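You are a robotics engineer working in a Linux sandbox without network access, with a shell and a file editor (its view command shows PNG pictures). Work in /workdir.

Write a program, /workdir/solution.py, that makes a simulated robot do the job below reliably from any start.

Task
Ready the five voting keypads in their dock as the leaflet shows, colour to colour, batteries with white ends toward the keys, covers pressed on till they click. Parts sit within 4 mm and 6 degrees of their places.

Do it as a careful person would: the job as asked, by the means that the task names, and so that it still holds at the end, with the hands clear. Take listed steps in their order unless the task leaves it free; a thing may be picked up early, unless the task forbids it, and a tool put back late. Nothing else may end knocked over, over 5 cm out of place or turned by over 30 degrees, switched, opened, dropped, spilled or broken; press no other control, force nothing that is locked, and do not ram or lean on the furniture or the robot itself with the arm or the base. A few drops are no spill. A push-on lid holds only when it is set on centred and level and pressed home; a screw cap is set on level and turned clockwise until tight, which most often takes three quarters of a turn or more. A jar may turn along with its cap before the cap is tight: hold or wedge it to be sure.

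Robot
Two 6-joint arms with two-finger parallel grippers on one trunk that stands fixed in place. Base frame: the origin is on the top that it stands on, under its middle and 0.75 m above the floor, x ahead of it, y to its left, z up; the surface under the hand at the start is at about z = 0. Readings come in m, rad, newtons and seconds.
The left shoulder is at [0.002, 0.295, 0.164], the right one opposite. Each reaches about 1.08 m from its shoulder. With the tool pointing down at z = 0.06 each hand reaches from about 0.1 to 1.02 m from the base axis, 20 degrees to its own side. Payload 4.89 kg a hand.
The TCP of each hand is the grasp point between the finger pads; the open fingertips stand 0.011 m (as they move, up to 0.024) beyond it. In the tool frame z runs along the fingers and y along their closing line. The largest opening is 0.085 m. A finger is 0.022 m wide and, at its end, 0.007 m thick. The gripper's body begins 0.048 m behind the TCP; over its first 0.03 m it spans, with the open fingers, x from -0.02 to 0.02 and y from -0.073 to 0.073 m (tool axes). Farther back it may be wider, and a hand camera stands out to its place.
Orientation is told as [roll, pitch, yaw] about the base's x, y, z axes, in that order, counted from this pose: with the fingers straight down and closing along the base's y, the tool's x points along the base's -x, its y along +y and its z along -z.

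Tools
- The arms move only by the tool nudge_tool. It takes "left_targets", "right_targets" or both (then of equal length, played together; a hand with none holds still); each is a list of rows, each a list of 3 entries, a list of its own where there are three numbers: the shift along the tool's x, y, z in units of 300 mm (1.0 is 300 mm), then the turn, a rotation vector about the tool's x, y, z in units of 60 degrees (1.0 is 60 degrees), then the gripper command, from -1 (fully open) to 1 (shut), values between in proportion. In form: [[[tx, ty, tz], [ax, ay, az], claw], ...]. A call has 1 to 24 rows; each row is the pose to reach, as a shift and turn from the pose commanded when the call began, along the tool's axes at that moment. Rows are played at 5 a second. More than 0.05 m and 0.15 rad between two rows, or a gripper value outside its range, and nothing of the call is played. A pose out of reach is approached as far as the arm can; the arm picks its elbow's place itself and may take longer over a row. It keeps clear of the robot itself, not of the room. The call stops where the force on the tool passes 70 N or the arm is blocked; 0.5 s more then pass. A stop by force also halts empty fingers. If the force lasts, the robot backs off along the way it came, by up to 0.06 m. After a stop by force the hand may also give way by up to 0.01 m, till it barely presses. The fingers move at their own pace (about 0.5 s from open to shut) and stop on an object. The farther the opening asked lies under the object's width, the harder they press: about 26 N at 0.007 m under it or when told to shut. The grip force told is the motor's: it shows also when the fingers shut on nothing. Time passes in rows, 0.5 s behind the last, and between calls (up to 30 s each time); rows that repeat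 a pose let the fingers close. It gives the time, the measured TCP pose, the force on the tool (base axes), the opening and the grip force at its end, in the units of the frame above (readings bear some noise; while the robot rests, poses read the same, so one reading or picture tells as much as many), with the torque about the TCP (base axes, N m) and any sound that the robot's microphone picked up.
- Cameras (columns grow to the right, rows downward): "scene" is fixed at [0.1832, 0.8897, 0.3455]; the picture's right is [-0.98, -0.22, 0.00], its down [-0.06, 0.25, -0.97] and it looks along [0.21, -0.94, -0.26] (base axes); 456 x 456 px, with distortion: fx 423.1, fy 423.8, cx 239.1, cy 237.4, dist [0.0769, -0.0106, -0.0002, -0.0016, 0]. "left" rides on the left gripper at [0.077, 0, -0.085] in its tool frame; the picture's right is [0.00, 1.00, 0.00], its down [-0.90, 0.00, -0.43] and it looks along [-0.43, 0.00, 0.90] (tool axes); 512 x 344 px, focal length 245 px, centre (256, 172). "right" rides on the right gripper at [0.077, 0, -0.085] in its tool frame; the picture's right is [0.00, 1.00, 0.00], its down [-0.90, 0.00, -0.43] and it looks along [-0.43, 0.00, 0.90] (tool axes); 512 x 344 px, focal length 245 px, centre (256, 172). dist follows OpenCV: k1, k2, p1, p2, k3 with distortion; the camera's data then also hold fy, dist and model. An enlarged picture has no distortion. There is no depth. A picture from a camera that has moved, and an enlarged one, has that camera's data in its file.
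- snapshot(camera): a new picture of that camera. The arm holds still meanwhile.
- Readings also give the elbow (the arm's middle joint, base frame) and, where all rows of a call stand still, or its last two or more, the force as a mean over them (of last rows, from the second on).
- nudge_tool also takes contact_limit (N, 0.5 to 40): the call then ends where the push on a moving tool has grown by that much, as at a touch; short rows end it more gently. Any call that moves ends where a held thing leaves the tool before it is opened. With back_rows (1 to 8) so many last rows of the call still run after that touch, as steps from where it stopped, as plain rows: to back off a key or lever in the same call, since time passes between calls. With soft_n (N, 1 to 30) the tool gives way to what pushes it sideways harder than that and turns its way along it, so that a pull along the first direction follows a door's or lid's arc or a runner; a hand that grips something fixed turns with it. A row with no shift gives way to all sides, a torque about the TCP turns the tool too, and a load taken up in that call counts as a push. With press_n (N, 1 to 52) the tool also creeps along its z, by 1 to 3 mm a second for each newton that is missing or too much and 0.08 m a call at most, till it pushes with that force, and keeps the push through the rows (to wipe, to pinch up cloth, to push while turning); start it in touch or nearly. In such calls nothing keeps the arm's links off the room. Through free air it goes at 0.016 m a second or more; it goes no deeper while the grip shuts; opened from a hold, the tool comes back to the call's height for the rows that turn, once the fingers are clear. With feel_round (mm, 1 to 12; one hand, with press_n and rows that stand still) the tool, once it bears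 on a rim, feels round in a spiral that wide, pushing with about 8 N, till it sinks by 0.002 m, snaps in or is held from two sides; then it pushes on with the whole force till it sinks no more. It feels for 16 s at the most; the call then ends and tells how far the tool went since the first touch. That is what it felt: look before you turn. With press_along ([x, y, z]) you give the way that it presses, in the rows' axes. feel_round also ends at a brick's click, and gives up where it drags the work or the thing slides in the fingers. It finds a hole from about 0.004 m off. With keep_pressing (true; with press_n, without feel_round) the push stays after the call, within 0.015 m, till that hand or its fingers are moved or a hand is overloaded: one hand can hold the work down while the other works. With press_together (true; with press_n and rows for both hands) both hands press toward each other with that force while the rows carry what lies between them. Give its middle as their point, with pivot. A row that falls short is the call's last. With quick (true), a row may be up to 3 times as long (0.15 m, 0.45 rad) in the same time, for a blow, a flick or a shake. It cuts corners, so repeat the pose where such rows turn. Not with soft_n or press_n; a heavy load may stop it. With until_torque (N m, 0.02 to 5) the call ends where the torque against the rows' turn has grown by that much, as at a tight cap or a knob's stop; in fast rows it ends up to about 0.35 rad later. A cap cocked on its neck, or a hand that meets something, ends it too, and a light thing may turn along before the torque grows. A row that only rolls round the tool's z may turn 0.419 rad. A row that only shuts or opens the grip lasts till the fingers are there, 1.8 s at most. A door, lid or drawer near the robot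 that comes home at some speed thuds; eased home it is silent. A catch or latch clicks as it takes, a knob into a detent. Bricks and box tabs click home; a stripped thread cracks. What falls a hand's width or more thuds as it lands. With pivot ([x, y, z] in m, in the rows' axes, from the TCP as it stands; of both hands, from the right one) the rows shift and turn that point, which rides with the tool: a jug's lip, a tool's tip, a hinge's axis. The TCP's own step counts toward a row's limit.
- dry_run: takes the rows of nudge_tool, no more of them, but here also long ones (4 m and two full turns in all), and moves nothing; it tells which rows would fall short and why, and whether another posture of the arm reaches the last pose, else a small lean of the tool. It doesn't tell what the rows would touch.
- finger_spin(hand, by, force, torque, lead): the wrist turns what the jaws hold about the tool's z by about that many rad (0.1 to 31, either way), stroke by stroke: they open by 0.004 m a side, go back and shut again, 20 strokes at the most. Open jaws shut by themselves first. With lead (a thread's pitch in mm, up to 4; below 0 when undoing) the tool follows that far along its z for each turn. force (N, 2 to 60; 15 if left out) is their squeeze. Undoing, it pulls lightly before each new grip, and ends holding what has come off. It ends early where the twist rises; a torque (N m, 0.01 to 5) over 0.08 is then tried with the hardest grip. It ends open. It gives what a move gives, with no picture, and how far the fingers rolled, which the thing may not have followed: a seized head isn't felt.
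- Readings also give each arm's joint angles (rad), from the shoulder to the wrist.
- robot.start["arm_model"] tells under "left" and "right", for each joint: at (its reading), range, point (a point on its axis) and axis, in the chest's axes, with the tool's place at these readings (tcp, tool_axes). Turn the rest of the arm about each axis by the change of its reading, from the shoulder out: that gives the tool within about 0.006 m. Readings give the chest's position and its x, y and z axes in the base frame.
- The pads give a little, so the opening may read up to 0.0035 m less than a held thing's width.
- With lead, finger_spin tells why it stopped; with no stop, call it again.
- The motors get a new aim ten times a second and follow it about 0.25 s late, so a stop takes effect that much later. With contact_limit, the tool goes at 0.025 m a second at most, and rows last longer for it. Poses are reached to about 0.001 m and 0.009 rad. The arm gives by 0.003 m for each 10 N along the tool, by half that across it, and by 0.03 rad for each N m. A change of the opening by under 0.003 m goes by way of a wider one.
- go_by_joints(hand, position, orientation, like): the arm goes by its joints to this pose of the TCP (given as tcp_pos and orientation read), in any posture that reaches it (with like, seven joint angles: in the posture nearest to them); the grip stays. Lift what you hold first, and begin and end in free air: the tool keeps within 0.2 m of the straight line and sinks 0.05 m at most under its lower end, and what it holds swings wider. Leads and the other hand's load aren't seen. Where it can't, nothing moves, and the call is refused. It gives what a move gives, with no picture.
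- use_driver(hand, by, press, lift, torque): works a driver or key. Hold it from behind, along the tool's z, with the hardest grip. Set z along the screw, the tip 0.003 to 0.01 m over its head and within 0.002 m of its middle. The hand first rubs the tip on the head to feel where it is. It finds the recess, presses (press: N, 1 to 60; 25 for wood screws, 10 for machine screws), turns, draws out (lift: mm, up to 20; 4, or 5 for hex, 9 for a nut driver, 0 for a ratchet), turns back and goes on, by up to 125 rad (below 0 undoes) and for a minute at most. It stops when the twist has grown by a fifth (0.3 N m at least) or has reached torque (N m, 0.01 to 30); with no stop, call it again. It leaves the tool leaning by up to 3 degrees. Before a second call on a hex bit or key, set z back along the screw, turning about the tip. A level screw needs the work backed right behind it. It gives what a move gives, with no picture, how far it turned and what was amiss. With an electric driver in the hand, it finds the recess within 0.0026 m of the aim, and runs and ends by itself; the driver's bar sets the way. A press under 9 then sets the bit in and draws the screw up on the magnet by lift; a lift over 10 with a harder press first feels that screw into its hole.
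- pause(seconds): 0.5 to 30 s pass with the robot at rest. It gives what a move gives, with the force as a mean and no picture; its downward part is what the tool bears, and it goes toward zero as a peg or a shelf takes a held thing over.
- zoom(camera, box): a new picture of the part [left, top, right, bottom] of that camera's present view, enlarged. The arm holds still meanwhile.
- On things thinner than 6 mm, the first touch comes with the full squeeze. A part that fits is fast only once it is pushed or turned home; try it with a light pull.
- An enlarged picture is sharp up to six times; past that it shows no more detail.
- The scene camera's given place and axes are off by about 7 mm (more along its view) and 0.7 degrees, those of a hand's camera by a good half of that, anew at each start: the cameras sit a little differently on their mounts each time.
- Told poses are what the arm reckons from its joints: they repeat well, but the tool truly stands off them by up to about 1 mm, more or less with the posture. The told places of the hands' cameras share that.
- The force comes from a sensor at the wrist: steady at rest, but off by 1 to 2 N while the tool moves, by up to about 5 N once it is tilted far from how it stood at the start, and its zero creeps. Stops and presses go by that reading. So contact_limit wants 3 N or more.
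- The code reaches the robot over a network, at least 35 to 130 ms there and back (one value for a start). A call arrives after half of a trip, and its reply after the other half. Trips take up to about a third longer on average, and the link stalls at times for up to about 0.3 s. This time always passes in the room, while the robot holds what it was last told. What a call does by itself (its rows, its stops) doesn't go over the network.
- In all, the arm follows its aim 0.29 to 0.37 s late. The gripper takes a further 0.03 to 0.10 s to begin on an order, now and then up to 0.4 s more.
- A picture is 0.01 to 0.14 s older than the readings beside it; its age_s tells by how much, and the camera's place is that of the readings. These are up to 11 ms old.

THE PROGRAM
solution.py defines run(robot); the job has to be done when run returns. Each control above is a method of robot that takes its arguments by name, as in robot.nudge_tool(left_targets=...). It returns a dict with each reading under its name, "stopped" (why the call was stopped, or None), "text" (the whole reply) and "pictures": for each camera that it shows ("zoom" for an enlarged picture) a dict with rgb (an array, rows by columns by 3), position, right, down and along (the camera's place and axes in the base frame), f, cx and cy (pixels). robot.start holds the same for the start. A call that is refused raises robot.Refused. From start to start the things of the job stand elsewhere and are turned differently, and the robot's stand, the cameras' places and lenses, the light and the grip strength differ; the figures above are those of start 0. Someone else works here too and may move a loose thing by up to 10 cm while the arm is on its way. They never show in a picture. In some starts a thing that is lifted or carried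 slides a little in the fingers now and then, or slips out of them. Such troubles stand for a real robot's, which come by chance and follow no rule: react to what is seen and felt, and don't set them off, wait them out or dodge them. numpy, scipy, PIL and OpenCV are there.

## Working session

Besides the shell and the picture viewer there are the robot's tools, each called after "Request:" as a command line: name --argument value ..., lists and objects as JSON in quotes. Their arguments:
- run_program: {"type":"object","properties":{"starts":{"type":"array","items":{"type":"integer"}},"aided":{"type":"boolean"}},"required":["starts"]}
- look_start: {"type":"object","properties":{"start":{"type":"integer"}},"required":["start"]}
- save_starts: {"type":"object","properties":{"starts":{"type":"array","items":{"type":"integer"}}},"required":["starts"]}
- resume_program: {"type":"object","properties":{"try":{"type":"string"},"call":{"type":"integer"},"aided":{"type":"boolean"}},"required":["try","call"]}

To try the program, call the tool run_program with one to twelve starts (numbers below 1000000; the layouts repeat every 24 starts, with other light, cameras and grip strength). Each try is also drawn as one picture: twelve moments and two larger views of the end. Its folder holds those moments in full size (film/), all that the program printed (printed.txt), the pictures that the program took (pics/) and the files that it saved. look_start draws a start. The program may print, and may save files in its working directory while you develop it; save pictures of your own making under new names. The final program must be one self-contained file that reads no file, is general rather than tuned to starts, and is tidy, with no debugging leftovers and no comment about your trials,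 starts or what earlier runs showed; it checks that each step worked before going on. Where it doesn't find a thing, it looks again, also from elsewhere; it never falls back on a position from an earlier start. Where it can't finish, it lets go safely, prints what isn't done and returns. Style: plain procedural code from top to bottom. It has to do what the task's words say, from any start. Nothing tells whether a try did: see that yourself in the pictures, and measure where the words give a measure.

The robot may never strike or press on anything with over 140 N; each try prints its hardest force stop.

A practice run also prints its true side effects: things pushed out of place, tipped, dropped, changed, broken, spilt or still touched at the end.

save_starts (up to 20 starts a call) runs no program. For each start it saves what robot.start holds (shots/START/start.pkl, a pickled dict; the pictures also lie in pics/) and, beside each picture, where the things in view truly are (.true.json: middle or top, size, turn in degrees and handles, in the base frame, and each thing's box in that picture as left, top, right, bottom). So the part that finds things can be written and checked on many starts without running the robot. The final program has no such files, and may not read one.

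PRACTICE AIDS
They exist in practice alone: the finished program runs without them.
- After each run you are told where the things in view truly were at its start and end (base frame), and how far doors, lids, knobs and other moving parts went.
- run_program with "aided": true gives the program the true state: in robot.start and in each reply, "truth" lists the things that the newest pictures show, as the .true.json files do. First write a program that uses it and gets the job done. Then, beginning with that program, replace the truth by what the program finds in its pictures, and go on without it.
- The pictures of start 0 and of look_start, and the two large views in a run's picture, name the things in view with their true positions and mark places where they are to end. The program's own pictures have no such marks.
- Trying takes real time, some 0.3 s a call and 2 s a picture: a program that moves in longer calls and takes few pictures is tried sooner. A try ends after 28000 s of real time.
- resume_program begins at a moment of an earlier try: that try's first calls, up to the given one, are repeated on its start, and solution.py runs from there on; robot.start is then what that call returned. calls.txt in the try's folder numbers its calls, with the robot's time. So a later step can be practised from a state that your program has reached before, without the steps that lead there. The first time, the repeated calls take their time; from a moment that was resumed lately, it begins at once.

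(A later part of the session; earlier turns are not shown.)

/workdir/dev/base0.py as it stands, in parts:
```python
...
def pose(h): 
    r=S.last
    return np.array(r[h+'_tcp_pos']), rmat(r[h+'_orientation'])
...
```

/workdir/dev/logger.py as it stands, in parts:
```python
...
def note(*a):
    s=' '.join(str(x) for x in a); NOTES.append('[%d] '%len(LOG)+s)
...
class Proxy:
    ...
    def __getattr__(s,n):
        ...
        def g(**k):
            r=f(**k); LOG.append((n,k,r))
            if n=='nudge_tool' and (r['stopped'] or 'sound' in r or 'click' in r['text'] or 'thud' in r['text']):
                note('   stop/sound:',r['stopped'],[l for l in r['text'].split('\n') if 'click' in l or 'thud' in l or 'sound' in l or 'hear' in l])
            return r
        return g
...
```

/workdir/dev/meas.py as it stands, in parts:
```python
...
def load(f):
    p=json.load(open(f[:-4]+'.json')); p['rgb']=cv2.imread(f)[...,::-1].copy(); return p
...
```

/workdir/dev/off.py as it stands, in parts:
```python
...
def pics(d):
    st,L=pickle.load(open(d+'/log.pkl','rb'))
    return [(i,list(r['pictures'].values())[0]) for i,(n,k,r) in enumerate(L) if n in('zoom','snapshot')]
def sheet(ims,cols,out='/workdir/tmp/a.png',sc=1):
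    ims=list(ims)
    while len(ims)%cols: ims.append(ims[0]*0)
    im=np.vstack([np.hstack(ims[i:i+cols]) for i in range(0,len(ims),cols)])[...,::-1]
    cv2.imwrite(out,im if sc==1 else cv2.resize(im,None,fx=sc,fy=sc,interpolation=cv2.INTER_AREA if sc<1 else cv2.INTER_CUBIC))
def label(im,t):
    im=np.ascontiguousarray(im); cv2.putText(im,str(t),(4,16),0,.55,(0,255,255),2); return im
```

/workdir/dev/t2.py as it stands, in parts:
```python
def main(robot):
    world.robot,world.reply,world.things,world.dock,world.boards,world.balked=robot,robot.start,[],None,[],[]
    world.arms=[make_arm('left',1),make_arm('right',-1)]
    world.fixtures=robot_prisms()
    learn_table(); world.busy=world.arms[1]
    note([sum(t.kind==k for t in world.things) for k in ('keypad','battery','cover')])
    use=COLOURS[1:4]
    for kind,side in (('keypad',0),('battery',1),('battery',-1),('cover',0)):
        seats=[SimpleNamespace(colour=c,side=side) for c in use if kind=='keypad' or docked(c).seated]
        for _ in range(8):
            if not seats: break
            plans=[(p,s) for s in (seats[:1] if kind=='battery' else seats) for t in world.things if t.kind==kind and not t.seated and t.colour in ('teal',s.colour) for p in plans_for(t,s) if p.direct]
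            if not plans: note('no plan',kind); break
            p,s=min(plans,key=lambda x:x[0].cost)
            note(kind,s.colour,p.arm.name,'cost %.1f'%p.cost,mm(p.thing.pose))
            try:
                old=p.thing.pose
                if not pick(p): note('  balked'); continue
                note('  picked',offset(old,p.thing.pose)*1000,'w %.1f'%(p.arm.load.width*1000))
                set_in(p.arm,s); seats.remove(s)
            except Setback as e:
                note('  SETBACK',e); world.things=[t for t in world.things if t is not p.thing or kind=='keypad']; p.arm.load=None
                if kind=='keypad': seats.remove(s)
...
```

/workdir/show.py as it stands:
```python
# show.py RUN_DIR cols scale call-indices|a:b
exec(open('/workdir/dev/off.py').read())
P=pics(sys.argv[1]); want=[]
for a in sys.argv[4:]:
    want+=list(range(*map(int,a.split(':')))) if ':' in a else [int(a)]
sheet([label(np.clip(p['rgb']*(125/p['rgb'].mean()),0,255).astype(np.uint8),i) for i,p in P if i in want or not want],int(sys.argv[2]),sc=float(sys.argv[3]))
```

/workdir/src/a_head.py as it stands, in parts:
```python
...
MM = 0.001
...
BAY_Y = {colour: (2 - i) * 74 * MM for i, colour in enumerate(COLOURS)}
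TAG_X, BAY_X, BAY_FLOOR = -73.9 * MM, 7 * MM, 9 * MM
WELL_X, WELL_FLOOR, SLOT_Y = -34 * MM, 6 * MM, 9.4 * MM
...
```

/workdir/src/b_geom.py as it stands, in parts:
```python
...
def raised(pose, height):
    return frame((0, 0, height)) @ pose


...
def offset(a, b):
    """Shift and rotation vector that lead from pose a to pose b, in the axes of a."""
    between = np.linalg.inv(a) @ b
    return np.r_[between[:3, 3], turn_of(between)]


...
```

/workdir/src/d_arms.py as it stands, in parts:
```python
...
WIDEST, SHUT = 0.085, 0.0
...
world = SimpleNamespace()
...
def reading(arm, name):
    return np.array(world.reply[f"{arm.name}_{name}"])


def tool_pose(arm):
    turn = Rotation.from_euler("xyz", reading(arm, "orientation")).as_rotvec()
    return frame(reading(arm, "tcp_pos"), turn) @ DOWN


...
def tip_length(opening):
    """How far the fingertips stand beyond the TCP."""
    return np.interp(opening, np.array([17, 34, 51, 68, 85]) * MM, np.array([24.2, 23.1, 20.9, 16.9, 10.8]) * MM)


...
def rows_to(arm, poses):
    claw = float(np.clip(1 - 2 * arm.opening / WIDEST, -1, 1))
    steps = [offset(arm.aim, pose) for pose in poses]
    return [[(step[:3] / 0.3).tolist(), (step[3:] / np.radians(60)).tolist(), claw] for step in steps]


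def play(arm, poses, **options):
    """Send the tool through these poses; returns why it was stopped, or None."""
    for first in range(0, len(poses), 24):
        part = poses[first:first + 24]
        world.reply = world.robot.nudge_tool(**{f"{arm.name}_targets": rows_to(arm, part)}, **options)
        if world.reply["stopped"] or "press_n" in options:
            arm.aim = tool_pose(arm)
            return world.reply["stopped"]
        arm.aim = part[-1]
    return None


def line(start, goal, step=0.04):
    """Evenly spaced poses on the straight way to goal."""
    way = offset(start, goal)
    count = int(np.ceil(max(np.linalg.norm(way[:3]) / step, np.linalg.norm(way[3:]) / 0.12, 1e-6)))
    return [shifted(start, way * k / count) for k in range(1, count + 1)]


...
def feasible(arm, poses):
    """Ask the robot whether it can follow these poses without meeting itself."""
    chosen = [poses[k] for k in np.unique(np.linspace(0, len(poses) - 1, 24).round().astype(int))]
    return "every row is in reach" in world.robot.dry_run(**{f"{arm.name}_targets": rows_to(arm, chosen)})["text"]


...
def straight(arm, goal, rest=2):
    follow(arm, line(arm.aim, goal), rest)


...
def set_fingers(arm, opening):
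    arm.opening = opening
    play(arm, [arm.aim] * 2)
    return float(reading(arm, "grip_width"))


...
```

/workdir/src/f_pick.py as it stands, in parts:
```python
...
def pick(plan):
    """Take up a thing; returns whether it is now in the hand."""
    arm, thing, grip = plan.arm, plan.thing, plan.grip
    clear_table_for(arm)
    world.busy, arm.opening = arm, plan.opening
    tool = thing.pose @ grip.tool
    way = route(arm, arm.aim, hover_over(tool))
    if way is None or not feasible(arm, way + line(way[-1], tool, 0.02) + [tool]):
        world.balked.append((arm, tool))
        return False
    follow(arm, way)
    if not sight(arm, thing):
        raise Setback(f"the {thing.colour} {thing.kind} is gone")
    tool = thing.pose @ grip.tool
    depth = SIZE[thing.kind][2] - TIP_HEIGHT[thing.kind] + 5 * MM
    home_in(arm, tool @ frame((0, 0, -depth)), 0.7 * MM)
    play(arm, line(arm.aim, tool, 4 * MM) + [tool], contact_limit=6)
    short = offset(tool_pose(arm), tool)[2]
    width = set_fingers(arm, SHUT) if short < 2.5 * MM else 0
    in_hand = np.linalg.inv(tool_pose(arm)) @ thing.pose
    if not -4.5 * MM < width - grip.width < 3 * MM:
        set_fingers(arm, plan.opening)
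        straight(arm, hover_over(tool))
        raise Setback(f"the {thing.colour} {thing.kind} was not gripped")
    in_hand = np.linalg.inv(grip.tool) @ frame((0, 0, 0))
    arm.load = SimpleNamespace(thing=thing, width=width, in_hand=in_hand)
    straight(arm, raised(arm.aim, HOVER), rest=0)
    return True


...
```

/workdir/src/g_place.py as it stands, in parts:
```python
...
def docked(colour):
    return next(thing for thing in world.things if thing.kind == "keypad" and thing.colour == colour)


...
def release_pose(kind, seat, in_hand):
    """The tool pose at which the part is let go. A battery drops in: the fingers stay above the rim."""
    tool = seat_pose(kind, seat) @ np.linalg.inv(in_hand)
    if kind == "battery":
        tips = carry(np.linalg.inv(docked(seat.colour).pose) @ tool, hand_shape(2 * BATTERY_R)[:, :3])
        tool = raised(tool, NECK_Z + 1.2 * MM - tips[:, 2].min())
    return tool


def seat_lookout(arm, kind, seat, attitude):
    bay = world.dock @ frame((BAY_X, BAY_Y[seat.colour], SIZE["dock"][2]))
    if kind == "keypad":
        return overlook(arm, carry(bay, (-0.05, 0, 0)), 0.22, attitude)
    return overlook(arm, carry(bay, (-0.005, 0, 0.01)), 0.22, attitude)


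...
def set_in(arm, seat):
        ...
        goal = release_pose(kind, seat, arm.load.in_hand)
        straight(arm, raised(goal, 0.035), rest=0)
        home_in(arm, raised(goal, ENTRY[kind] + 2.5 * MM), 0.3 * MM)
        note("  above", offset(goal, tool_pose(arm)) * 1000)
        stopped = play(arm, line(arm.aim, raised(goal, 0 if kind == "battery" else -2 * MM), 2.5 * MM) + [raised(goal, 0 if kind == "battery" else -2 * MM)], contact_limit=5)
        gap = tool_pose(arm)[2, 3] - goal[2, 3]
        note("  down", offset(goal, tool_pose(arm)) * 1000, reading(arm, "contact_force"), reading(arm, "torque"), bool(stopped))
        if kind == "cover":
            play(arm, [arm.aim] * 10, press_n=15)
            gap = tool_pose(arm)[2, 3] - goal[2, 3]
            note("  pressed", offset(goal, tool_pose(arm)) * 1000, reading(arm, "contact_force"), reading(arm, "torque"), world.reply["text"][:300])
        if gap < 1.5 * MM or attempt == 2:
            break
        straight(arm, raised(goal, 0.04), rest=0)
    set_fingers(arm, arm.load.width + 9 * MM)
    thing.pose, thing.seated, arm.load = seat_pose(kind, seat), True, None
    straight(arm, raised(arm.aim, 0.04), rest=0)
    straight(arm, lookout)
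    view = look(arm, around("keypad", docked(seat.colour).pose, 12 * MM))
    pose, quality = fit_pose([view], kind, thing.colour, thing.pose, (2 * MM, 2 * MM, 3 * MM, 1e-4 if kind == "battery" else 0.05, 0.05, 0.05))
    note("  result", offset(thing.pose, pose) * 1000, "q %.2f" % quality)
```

```bash
cd /workdir && python3 - <<'E'
import pickle
st,L=pickle.load(open('runs/012_start31/log.pkl','rb'))
for i in (255,256,257,280,281):
    n,k,r=L[i]; print(i,n,{a:b for a,b in k.items() if 'targets' not in a},[x for x in r if 'left' not in x and 'right' not in x]); print('   ',[l for l in r['text'].split('\n') if not l.startswith('left') and not l.startswith('chest')])
for i,(n,k,r) in enumerate(L):
    if n=='dry_run' and 'every row' not in r['text']: print(i,r['text'][:330])
E
python3 show.py runs/012_start31 3 1.25 121 122 133 190 207 229 248 260 285
```

```text
255 nudge_tool {'contact_limit': 5} ['stopped', 'text', 'clock', 'chest position', 'chest axes', 'pictures']
    ['clock: 380.2', 'right_tcp_pos: [0.3161, 0.1585, 0.0499]', 'right_orientation: [0.01, 0.016, 3.136]', 'right_contact_force: [-0.4, -0.5, 0.3]', 'right_torque: [0.09, -0.08, 0.01]', 'right_grip_width: 0.0502', 'right_finger_force: 36.8', 'right_joint angles: [0.948, 0.518, 0.0, 1.717, 2.236, 1.588, -2.189]', 'right_elbow: [0.1771, -0.245, 0.5331]', "right joints allow a turn about the tool's z of: [5.236, -0.873]", "stopped in row 5 (right hand): the force on the tool changed by as much as was asked; the commanded pose now lies on the row's line, as far along as the tool got"]
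256 nudge_tool {'press_n': 15} ['stopped', 'text', 'clock', 'chest position', 'chest axes', 'heard', 'pictures']
    ['clock: 383.0', 'right_tcp_pos: [0.3166, 0.1584, 0.0477]', 'right_orientation: [0.009, 0.01, 3.136]', 'right_contact_force: [-2.7, -4.4, 14.8]', 'right_mean force: [-2.53, -4.02, 13.41]', 'right_torque: [-0.01, 0.15, 0.05]', 'right_grip_width: 0.0502', 'right_finger_force: 36.8', 'right_joint angles: [0.946, 0.522, 0.0, 1.717, 2.238, 1.585, -2.192]', 'right_elbow: [0.1781, -0.244, 0.5331]', "right joints allow a turn about the tool's z of: [5.236, -0.873]", 'heard: snap']
257 nudge_tool {} ['stopped', 'text', 'clock', 'chest position', 'chest axes', 'pictures']
    ['clock: 384.7', 'right_tcp_pos: [0.3166, 0.1583, 0.0478]', 'right_orientation: [0.009, 0.009, 3.136]', 'right_contact_force: [-0.6, -0.8, 0.7]', 'right_mean force: [-0.51, -0.28, 0.85]', 'right_torque: [0.11, -0.08, 0.0]', 'right_grip_width: 0.0591', 'right_finger_force: 0.2', 'right_joint angles: [0.944, 0.52, 0.0, 1.717, 2.238, 1.583, -2.192]', 'right_elbow: [0.178, -0.245, 0.533]', "right joints allow a turn about the tool's z of: [5.236, -0.873]"]
280 nudge_tool {'contact_limit': 5} ['stopped', 'text', 'clock', 'chest position', 'chest axes', 'pictures']
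    ['clock: 413.1', 'right_tcp_pos: [0.3263, 0.0846, 0.0485]', 'right_orientation: [0.002, 0.002, 0.005]', 'right_contact_force: [0.0, -0.5, 1.6]', 'right_torque: [0.05, 0.03, 0.01]', 'right_grip_width: 0.0502', 'right_finger_force: 36.7', 'right_joint angles: [0.846, 0.4, 0.0, 1.913, 2.313, 1.567, 0.843]', 'right_elbow: [0.1641, -0.291, 0.5561]', "right joints allow a turn about the tool's z of: [2.094, -3.84]", "stopped in row 5 (right hand): the force on the tool changed by as much as was asked; the commanded pose now lies on the row's line, as far along as the tool got"]
281 nudge_tool {'press_n': 15} ['stopped', 'text', 'clock', 'chest position', 'chest axes', 'heard', 'pictures']
    ['clock: 415.9', 'right_tcp_pos: [0.3266, 0.0843, 0.0469]', 'right_orientation: [-0.005, 0.0, 0.003]', 'right_contact_force: [-2.4, -2.9, 12.9]', 'right_mean force: [-1.88, -3.04, 12.94]', 'right_torque: [-0.23, 0.0, -0.02]', 'right_grip_width: 0.0502', 'right_finger_force: 37.5', 'right_joint angles: [0.848, 0.405, 0.0, 1.911, 2.311, 1.573, 0.845]', 'right_elbow: [0.1649, -0.2899, 0.5549]', "right joints allow a turn about the tool's z of: [2.094, -3.84]", 'heard: snap']
90 left hand would fall short: row 16, 17, 18, 19, 20, 21, 22, 23, 24 (row 16: joint 6 at its end (1 is at the shoulder); short by 0.015 m and 1.78 rad; another posture of the arm reaches the last pose)
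208 left hand would fall short: row 19, 20, 21, 22, 23, 24 (row 19: joint 6 at its end (1 is at the shoulder); short by 0.002 m and 0.663 rad; another posture of the arm reaches the last pose)
230 left hand would fall short: row 20, 21, 22, 23, 24 (row 20: joint 6 at its end (1 is at the shoulder); short by 0.002 m and 0.576 rad; another posture of the arm reaches the last pose)
234 right hand would fall short: row 16, 17, 18, 19, 20, 21, 22, 23, 24 (row 16: joint 6 at its end (1 is at the shoulder); short by 0.005 m and 1.396 rad; another posture of the arm reaches the last pose)
235 right hand would fall short: row 13, 14, 15, 16, 17, 18, 19, 20, 21, 22, 23, 24 (row 13: joint 6 at its end (1 is at the shoulder); short by 0.015 m and 1.257 rad; another posture of the arm reaches the last pose)
236 right hand would fall short: row 17, 18, 19, 20, 21, 22, 23, 24 (row 17: joint 6 at its end (1 is at the shoulder); short by 0.015 m and 1.71 rad; another posture of the arm reaches the last pose)
261 right hand would fall short: row 20, 21, 22, 23, 24 (row 20: joint 6 at its end (1 is at the shoulder); short by 0.019 m and 2.915 rad; another posture of the arm reaches the last pose)
262 right hand would fall short: row 14, 15, 16, 17, 18, 19, 20, 21, 22, 23, 24 (row 14: joint 6 at its end (1 is at the shoulder); short by 0.013 m and 3.054 rad; another posture of the arm reaches the last pose)
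```

View /workdir/tmp/a.png

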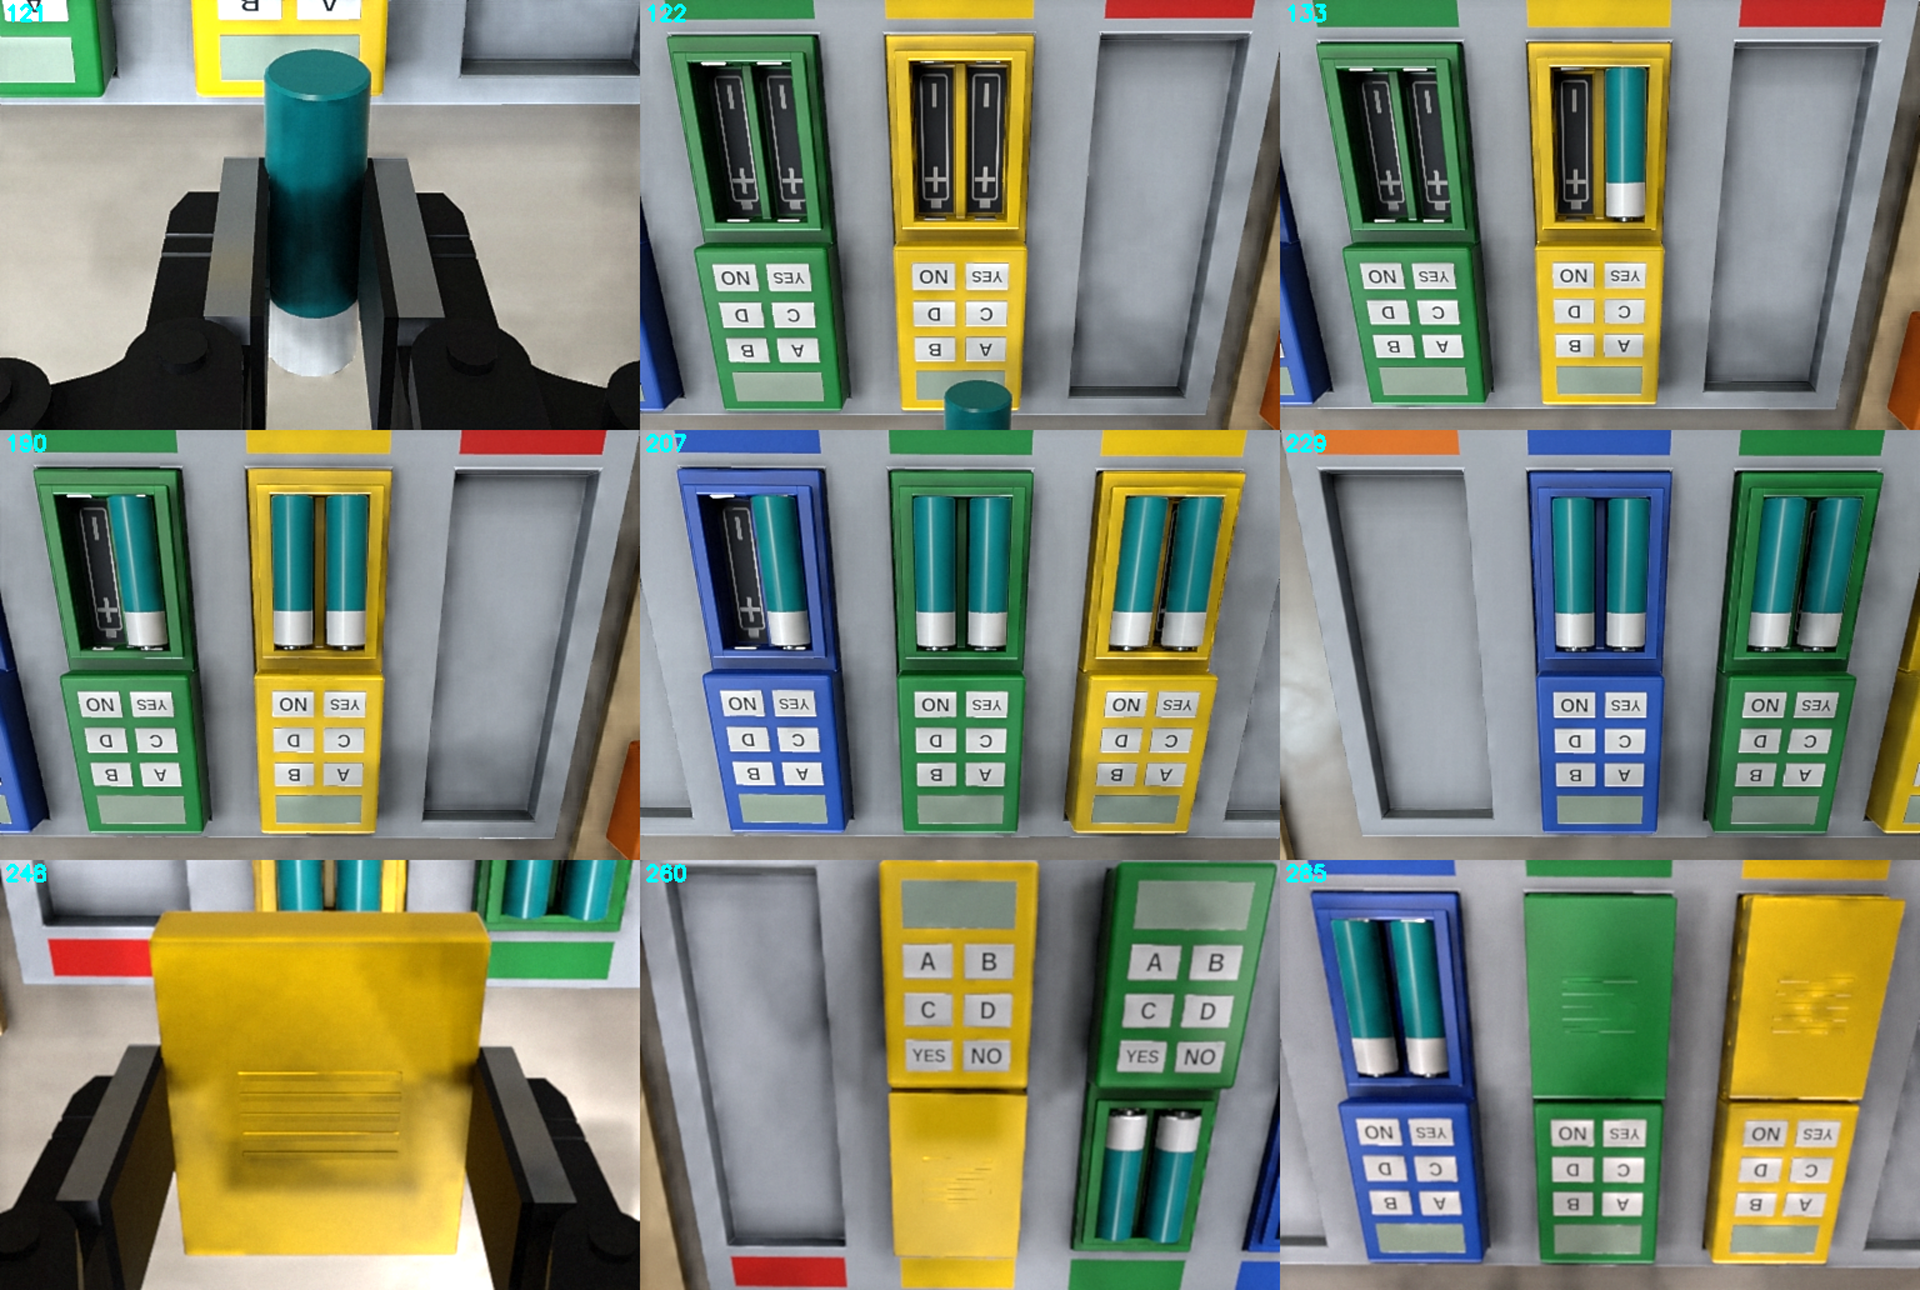

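```bash
cd /workdir && python3 - <<'E'
s=open('src/d_arms.py').read()
s=s.replace("""    for first in range(0, len(poses), 24):
        part = poses[first:first + 24]""","""    for first in range(0, len(poses), 22):
        part = poses[first:first + 22]""")
s=s.replace('''    chosen = [poses[k] for k in np.unique(np.linspace(0, len(poses) - 1, 24).round().astype(int))]
    return "every row is in reach" in world.robot.dry_run(**{f"{arm.name}_targets": rows_to(arm, chosen)})["text"]''','''    return "every row is in reach" in world.robot.dry_run(**{f"{arm.name}_targets": rows_to(arm, poses)})["text"]''')
open('src/d_arms.py','w').write(s)
s=open('src/f_pick.py').read()
s=s.replace("    if way is None or not feasible(arm, way + line(way[-1], tool, 0.02) + [tool]):","    if way is None:")
open('src/f_pick.py','w').write(s)
s=open('src/g_place.py').read()
s=s.replace('''    straight(arm, raised(arm.aim, 0.04), rest=0)
    straight(arm, lookout)''','''    if kind == "battery":
        on = raised(thing.pose @ np.linalg.inv(thing.pose) @ goal, 0.012)
        straight(arm, on, rest=0)
        set_fingers(arm, SHUT)
        def tips(): return "tip z %.1f" % (1000 * (tool_pose(arm)[2, 3] - tip_length(0) - docked(seat.colour).pose[2, 3]))
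        play(arm, line(arm.aim, raised(on, -0.016), 2 * MM), contact_limit=3)
        note("  touch", tips(), reading(arm, "contact_force"), world.reply.get("heard"))
        for f in (4, 8, 14, 22):
            play(arm, [arm.aim] * 7, press_n=f)
            note("  press", f, tips(), reading(arm, "contact_force"), world.reply.get("heard"))
    straight(arm, raised(arm.aim, 0.04), rest=0)
    straight(arm, lookout)''')
s=s.replace('''            play(arm, [arm.aim] * 10, press_n=15)
            gap = tool_pose(arm)[2, 3] - goal[2, 3]
            note("  pressed", offset(goal, tool_pose(arm)) * 1000, reading(arm, "contact_force"), reading(arm, "torque"), world.reply["text"][:300])''','''            for f in (4, 8, 14, 22):
                play(arm, [arm.aim] * 7, press_n=f)
                gap = tool_pose(arm)[2, 3] - goal[2, 3]
                note("  pressed", f, offset(goal, tool_pose(arm)) * 1000, reading(arm, "contact_force"), world.reply.get("heard"))''')
open('src/g_place.py','w').write(s)
s=open('src/a_head.py').read()
s=s.replace("TAG_X, BAY_X, BAY_FLOOR = -73.9 * MM, 7 * MM, 9 * MM","TAG_X, BAY_X, BAY_FLOOR = -73.9 * MM, 7 * MM, 8.5 * MM")
open('src/a_head.py','w').write(s)
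s=open('dev/logger.py').read()
s=s.replace("""if n=='nudge_tool' and (r['stopped'] or 'sound' in r or 'click' in r['text'] or 'thud' in r['text']):
                note('   stop/sound:',r['stopped'],[l for l in r['text'].split('\\n') if 'click' in l or 'thud' in l or 'sound' in l or 'hear' in l])""","""if r.get('heard') or (r.get('stopped') and 'as much as was asked' not in r['stopped']):
                note('   stop/sound:',r['stopped'],r.get('heard'))""")
open('dev/logger.py','w').write(s)
E
sed -i "s/use=COLOURS\[1:4\]/use=COLOURS[2:4]/" dev/t2.py; ./mk.sh dev/logger.py dev/t2.py
```

```text
(no output)
```

Request:
run_program --starts '[31]'

```text
start 31: the program ran to its end; ended at 269 s after 160 calls; force stops 0; side effects: none; picture: runs/013_start31/film.png
truly, at the start (base frame, m): keypad dock middle [0.344, 0.084, 0.009], turned -90.0 degrees; voting keypad middle [0.48, 0.365, 0.021], turned -90.0 degrees; voting keypad middle [0.12, 0.157, 0.013], turned -78.0 degrees; voting keypad middle [0.552, 0.365, 0.021], turned -90.0 degrees; voting keypad middle [0.525, 0.114, 0.013], turned -115.0 degrees; voting keypad middle [0.408, 0.365, 0.021], turned -90.0 degrees; battery middle [0.528, 0.0, 0.007], turned 40.0 degrees; battery middle [0.097, -0.24, 0.007], turned -72.0 degrees; battery cover middle [0.498, -0.451, 0.005], turned -81.0 degrees; battery middle [0.128, -0.171, 0.007], turned -176.0 degrees; battery middle [0.644, -0.163, 0.007], turned 6.0 degrees; battery cover middle [0.332, -0.484, 0.005], turned -88.0 degrees; battery middle [0.293, -0.349, 0.015], turned 15.0 degrees; battery middle [0.237, -0.164, 0.015], turned -81.0 degrees; battery cover middle [0.65, -0.243, 0.005], turned -11.0 degrees; battery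 middle [0.351, -0.308, 0.015], turned 6.0 degrees
truly, at the end (base frame, m): keypad dock middle [0.344, 0.084, 0.009], turned -90.0 degrees; voting keypad middle [0.48, 0.365, 0.021], turned -90.0 degrees; voting keypad middle [0.12, 0.157, 0.013], turned -78.0 degrees; voting keypad middle [0.351, 0.084, 0.021], turned 0.0 degrees; voting keypad middle [0.589, 0.152, 0.013], turned -114.0 degrees; voting keypad middle [0.408, 0.365, 0.021], turned -90.0 degrees; battery middle [0.528, 0.0, 0.007], turned 40.0 degrees; battery middle [0.097, -0.24, 0.007], turned -72.0 degrees; battery cover middle [0.498, -0.451, 0.005], turned -81.0 degrees; battery middle [0.128, -0.171, 0.007], turned -176.0 degrees; battery middle [0.644, -0.163, 0.007], turned 6.0 degrees; battery cover middle [0.332, -0.484, 0.005], turned -88.0 degrees; battery middle [0.293, -0.349, 0.015], turned 15.0 degrees; battery cover middle [0.317, 0.084, 0.029], turned -180.0 degrees; battery middle [0.351, -0.308, 0.015], turned 7.0 degrees; battery middle [0.184, 0.017, 0.007], turned 97.0 degrees
real 369 s, calls 160
```

```bash
cd /workdir && cut -c1-170 runs/013_start31/notes.txt | grep -v "picked\|above"
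```

```text
[50] [5, 10, 6]
[50] keypad blue right cost 0.8 (525.2 114.1 0.2|-0.1 -0.2 -115.0)
[58]   SETBACK the blue keypad was not gripped
[58] keypad green left cost 1.2 (552.4 364.5 8.2|-0.4 -0.5 -89.7)
[71]   in hand [ -0.05  -0.12  -0.28  -1.6  -20.56  -0.82] q 0.76 0.98 seat (351.0 83.4 8.5|0.0 0.0 0.1)
[76]   down [-0.01  0.42 -0.86  1.87 -4.41  0.34] [-0.4  0.1  0.5] [-0.04 -0.02  0.01] True
[80]   result [-0.18  0.11  0.32 -1.42 -3.71  2.84] q 0.74
[80] battery green left cost 0.0 (237.2 -163.7 8.0|0.0 -0.9 -80.1)
[89]   in hand [-0.41 -0.12  0.81 -0.    6.2  -6.72] q 0.88 0.76 seat (317.1 92.9 14.9|0.0 -0.0 0.3)
[96]   down [-0.38 -0.35  0.09 -2.54  2.34  3.2 ] [-0.2  0.2 -0.1] [-0.03 -0.03  0.02] False
[100]   touch tip z 23.5 [ 0.4 -0.1  0.3] None
[101]   press 4 tip z 22.4 [-1.1  0.5  5. ] None
[102]    stop/sound: None snap
[102]   press 8 tip z 19.0 [-0.5  0.2  5.1] snap
[103]   press 14 tip z 17.1 [-3.1  2.8 16.6] None
[104]   press 22 tip z 17.0 [-2.9  1.7 21.5] None
[107]   result [-0.39  0.27 -1.06 -0.   -6.66 17.94] q 0.79
[107] battery green left cost 0.0 (187.5 -73.6 -0.0|-0.0 -0.4 86.4)
[117]   in hand [-0.   -0.14  0.43 -0.    2.81 -2.76] q 0.88 0.79 seat (317.1 74.3 14.6|0.1 -0.1 0.2)
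[124]   down [-0.16  0.46 -0.47  1.6   1.2  -4.15] [ 0.1 -0.1 -0.3] [0.03 0.01 0.  ] False
[128]   touch tip z 23.3 [ 0.  -0.3  0. ] None
[129]   press 4 tip z 22.8 [-1.3  0.4  5.2] None
[130]    stop/sound: None snap
[130]   press 8 tip z 19.5 [-1.1  0.   5. ] snap
[131]   press 14 tip z 17.7 [-1.1 -0.4 13.3] None
[132]   press 22 tip z 17.4 [-3.2  0.3 21.4] None
[135]   result [ 0.01  0.1  -0.48 -0.   -8.08  0.06] q 0.85
[135] cover green left cost 0.8 (649.5 -242.6 0.1|0.0 0.6 169.2)
[148]   in hand [-0.36 -0.13  1.17  4.53 -0.9   2.17] q 1.00 0.81 seat (317.1 83.5 23.8|-0.1 -0.2 0.1)
[152]    stop/sound: stopped in row 5 (left hand): the force on the tool changed by as much as was asked; the commanded pose now lies on the row's line, as far along as t
[152]   down [ 0.2   0.14 -0.45 -2.04 -2.85 -0.47] [-0.1 -0.1  1.3] [-0.02 -0.03  0.03] True
[153]   pressed 4 [ 0.2   0.14 -0.45 -2.04 -2.85 -0.47] [-0.4  0.5  3.4] None
[154]   pressed 8 [ 0.2   0.14 -0.45 -2.04 -2.85 -0.47] [-1.5  0.6  6.4] None
[155]   pressed 14 [ 0.2   0.04 -0.35 -2.04 -2.85 -0.47] [-3.1  2.3 15. ] None
[156]   pressed 22 [ 0.2  -0.16 -0.35 -2.04 -2.85 -0.47] [-4.7  3.1 20.6] None
[160]   result [ -0.29  -0.89   2.77 -98.1    3.11   3.89] q 0.92
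```

```bash
cd /workdir && python3 - <<'E'
exec(open('dev/off.py').read())
P=dict(pics('runs/012_start31')); Q=dict(pics('runs/012_start28'))
ks=[k for k in P if 111<k<118 or 209<k<214]; qs=[k for k in Q if 95<k<100 or 113<k<118 or 130<k<135 or 186<k<191]
ims=[label(np.clip(D[k]['rgb']*(125/D[k]['rgb'].mean()),0,255).astype(np.uint8),k) for D,K in ((P,ks),(Q,qs)) for k in K]
sheet(ims,3,sc=1.25)
E
grep -h "heard\|stop/sound" runs/013_start31/notes.txt | cut -c1-20,170-260
```

```text
[102]    stop/sound:
[130]    stop/sound:
[152]    stop/sound:the tool got snap
```

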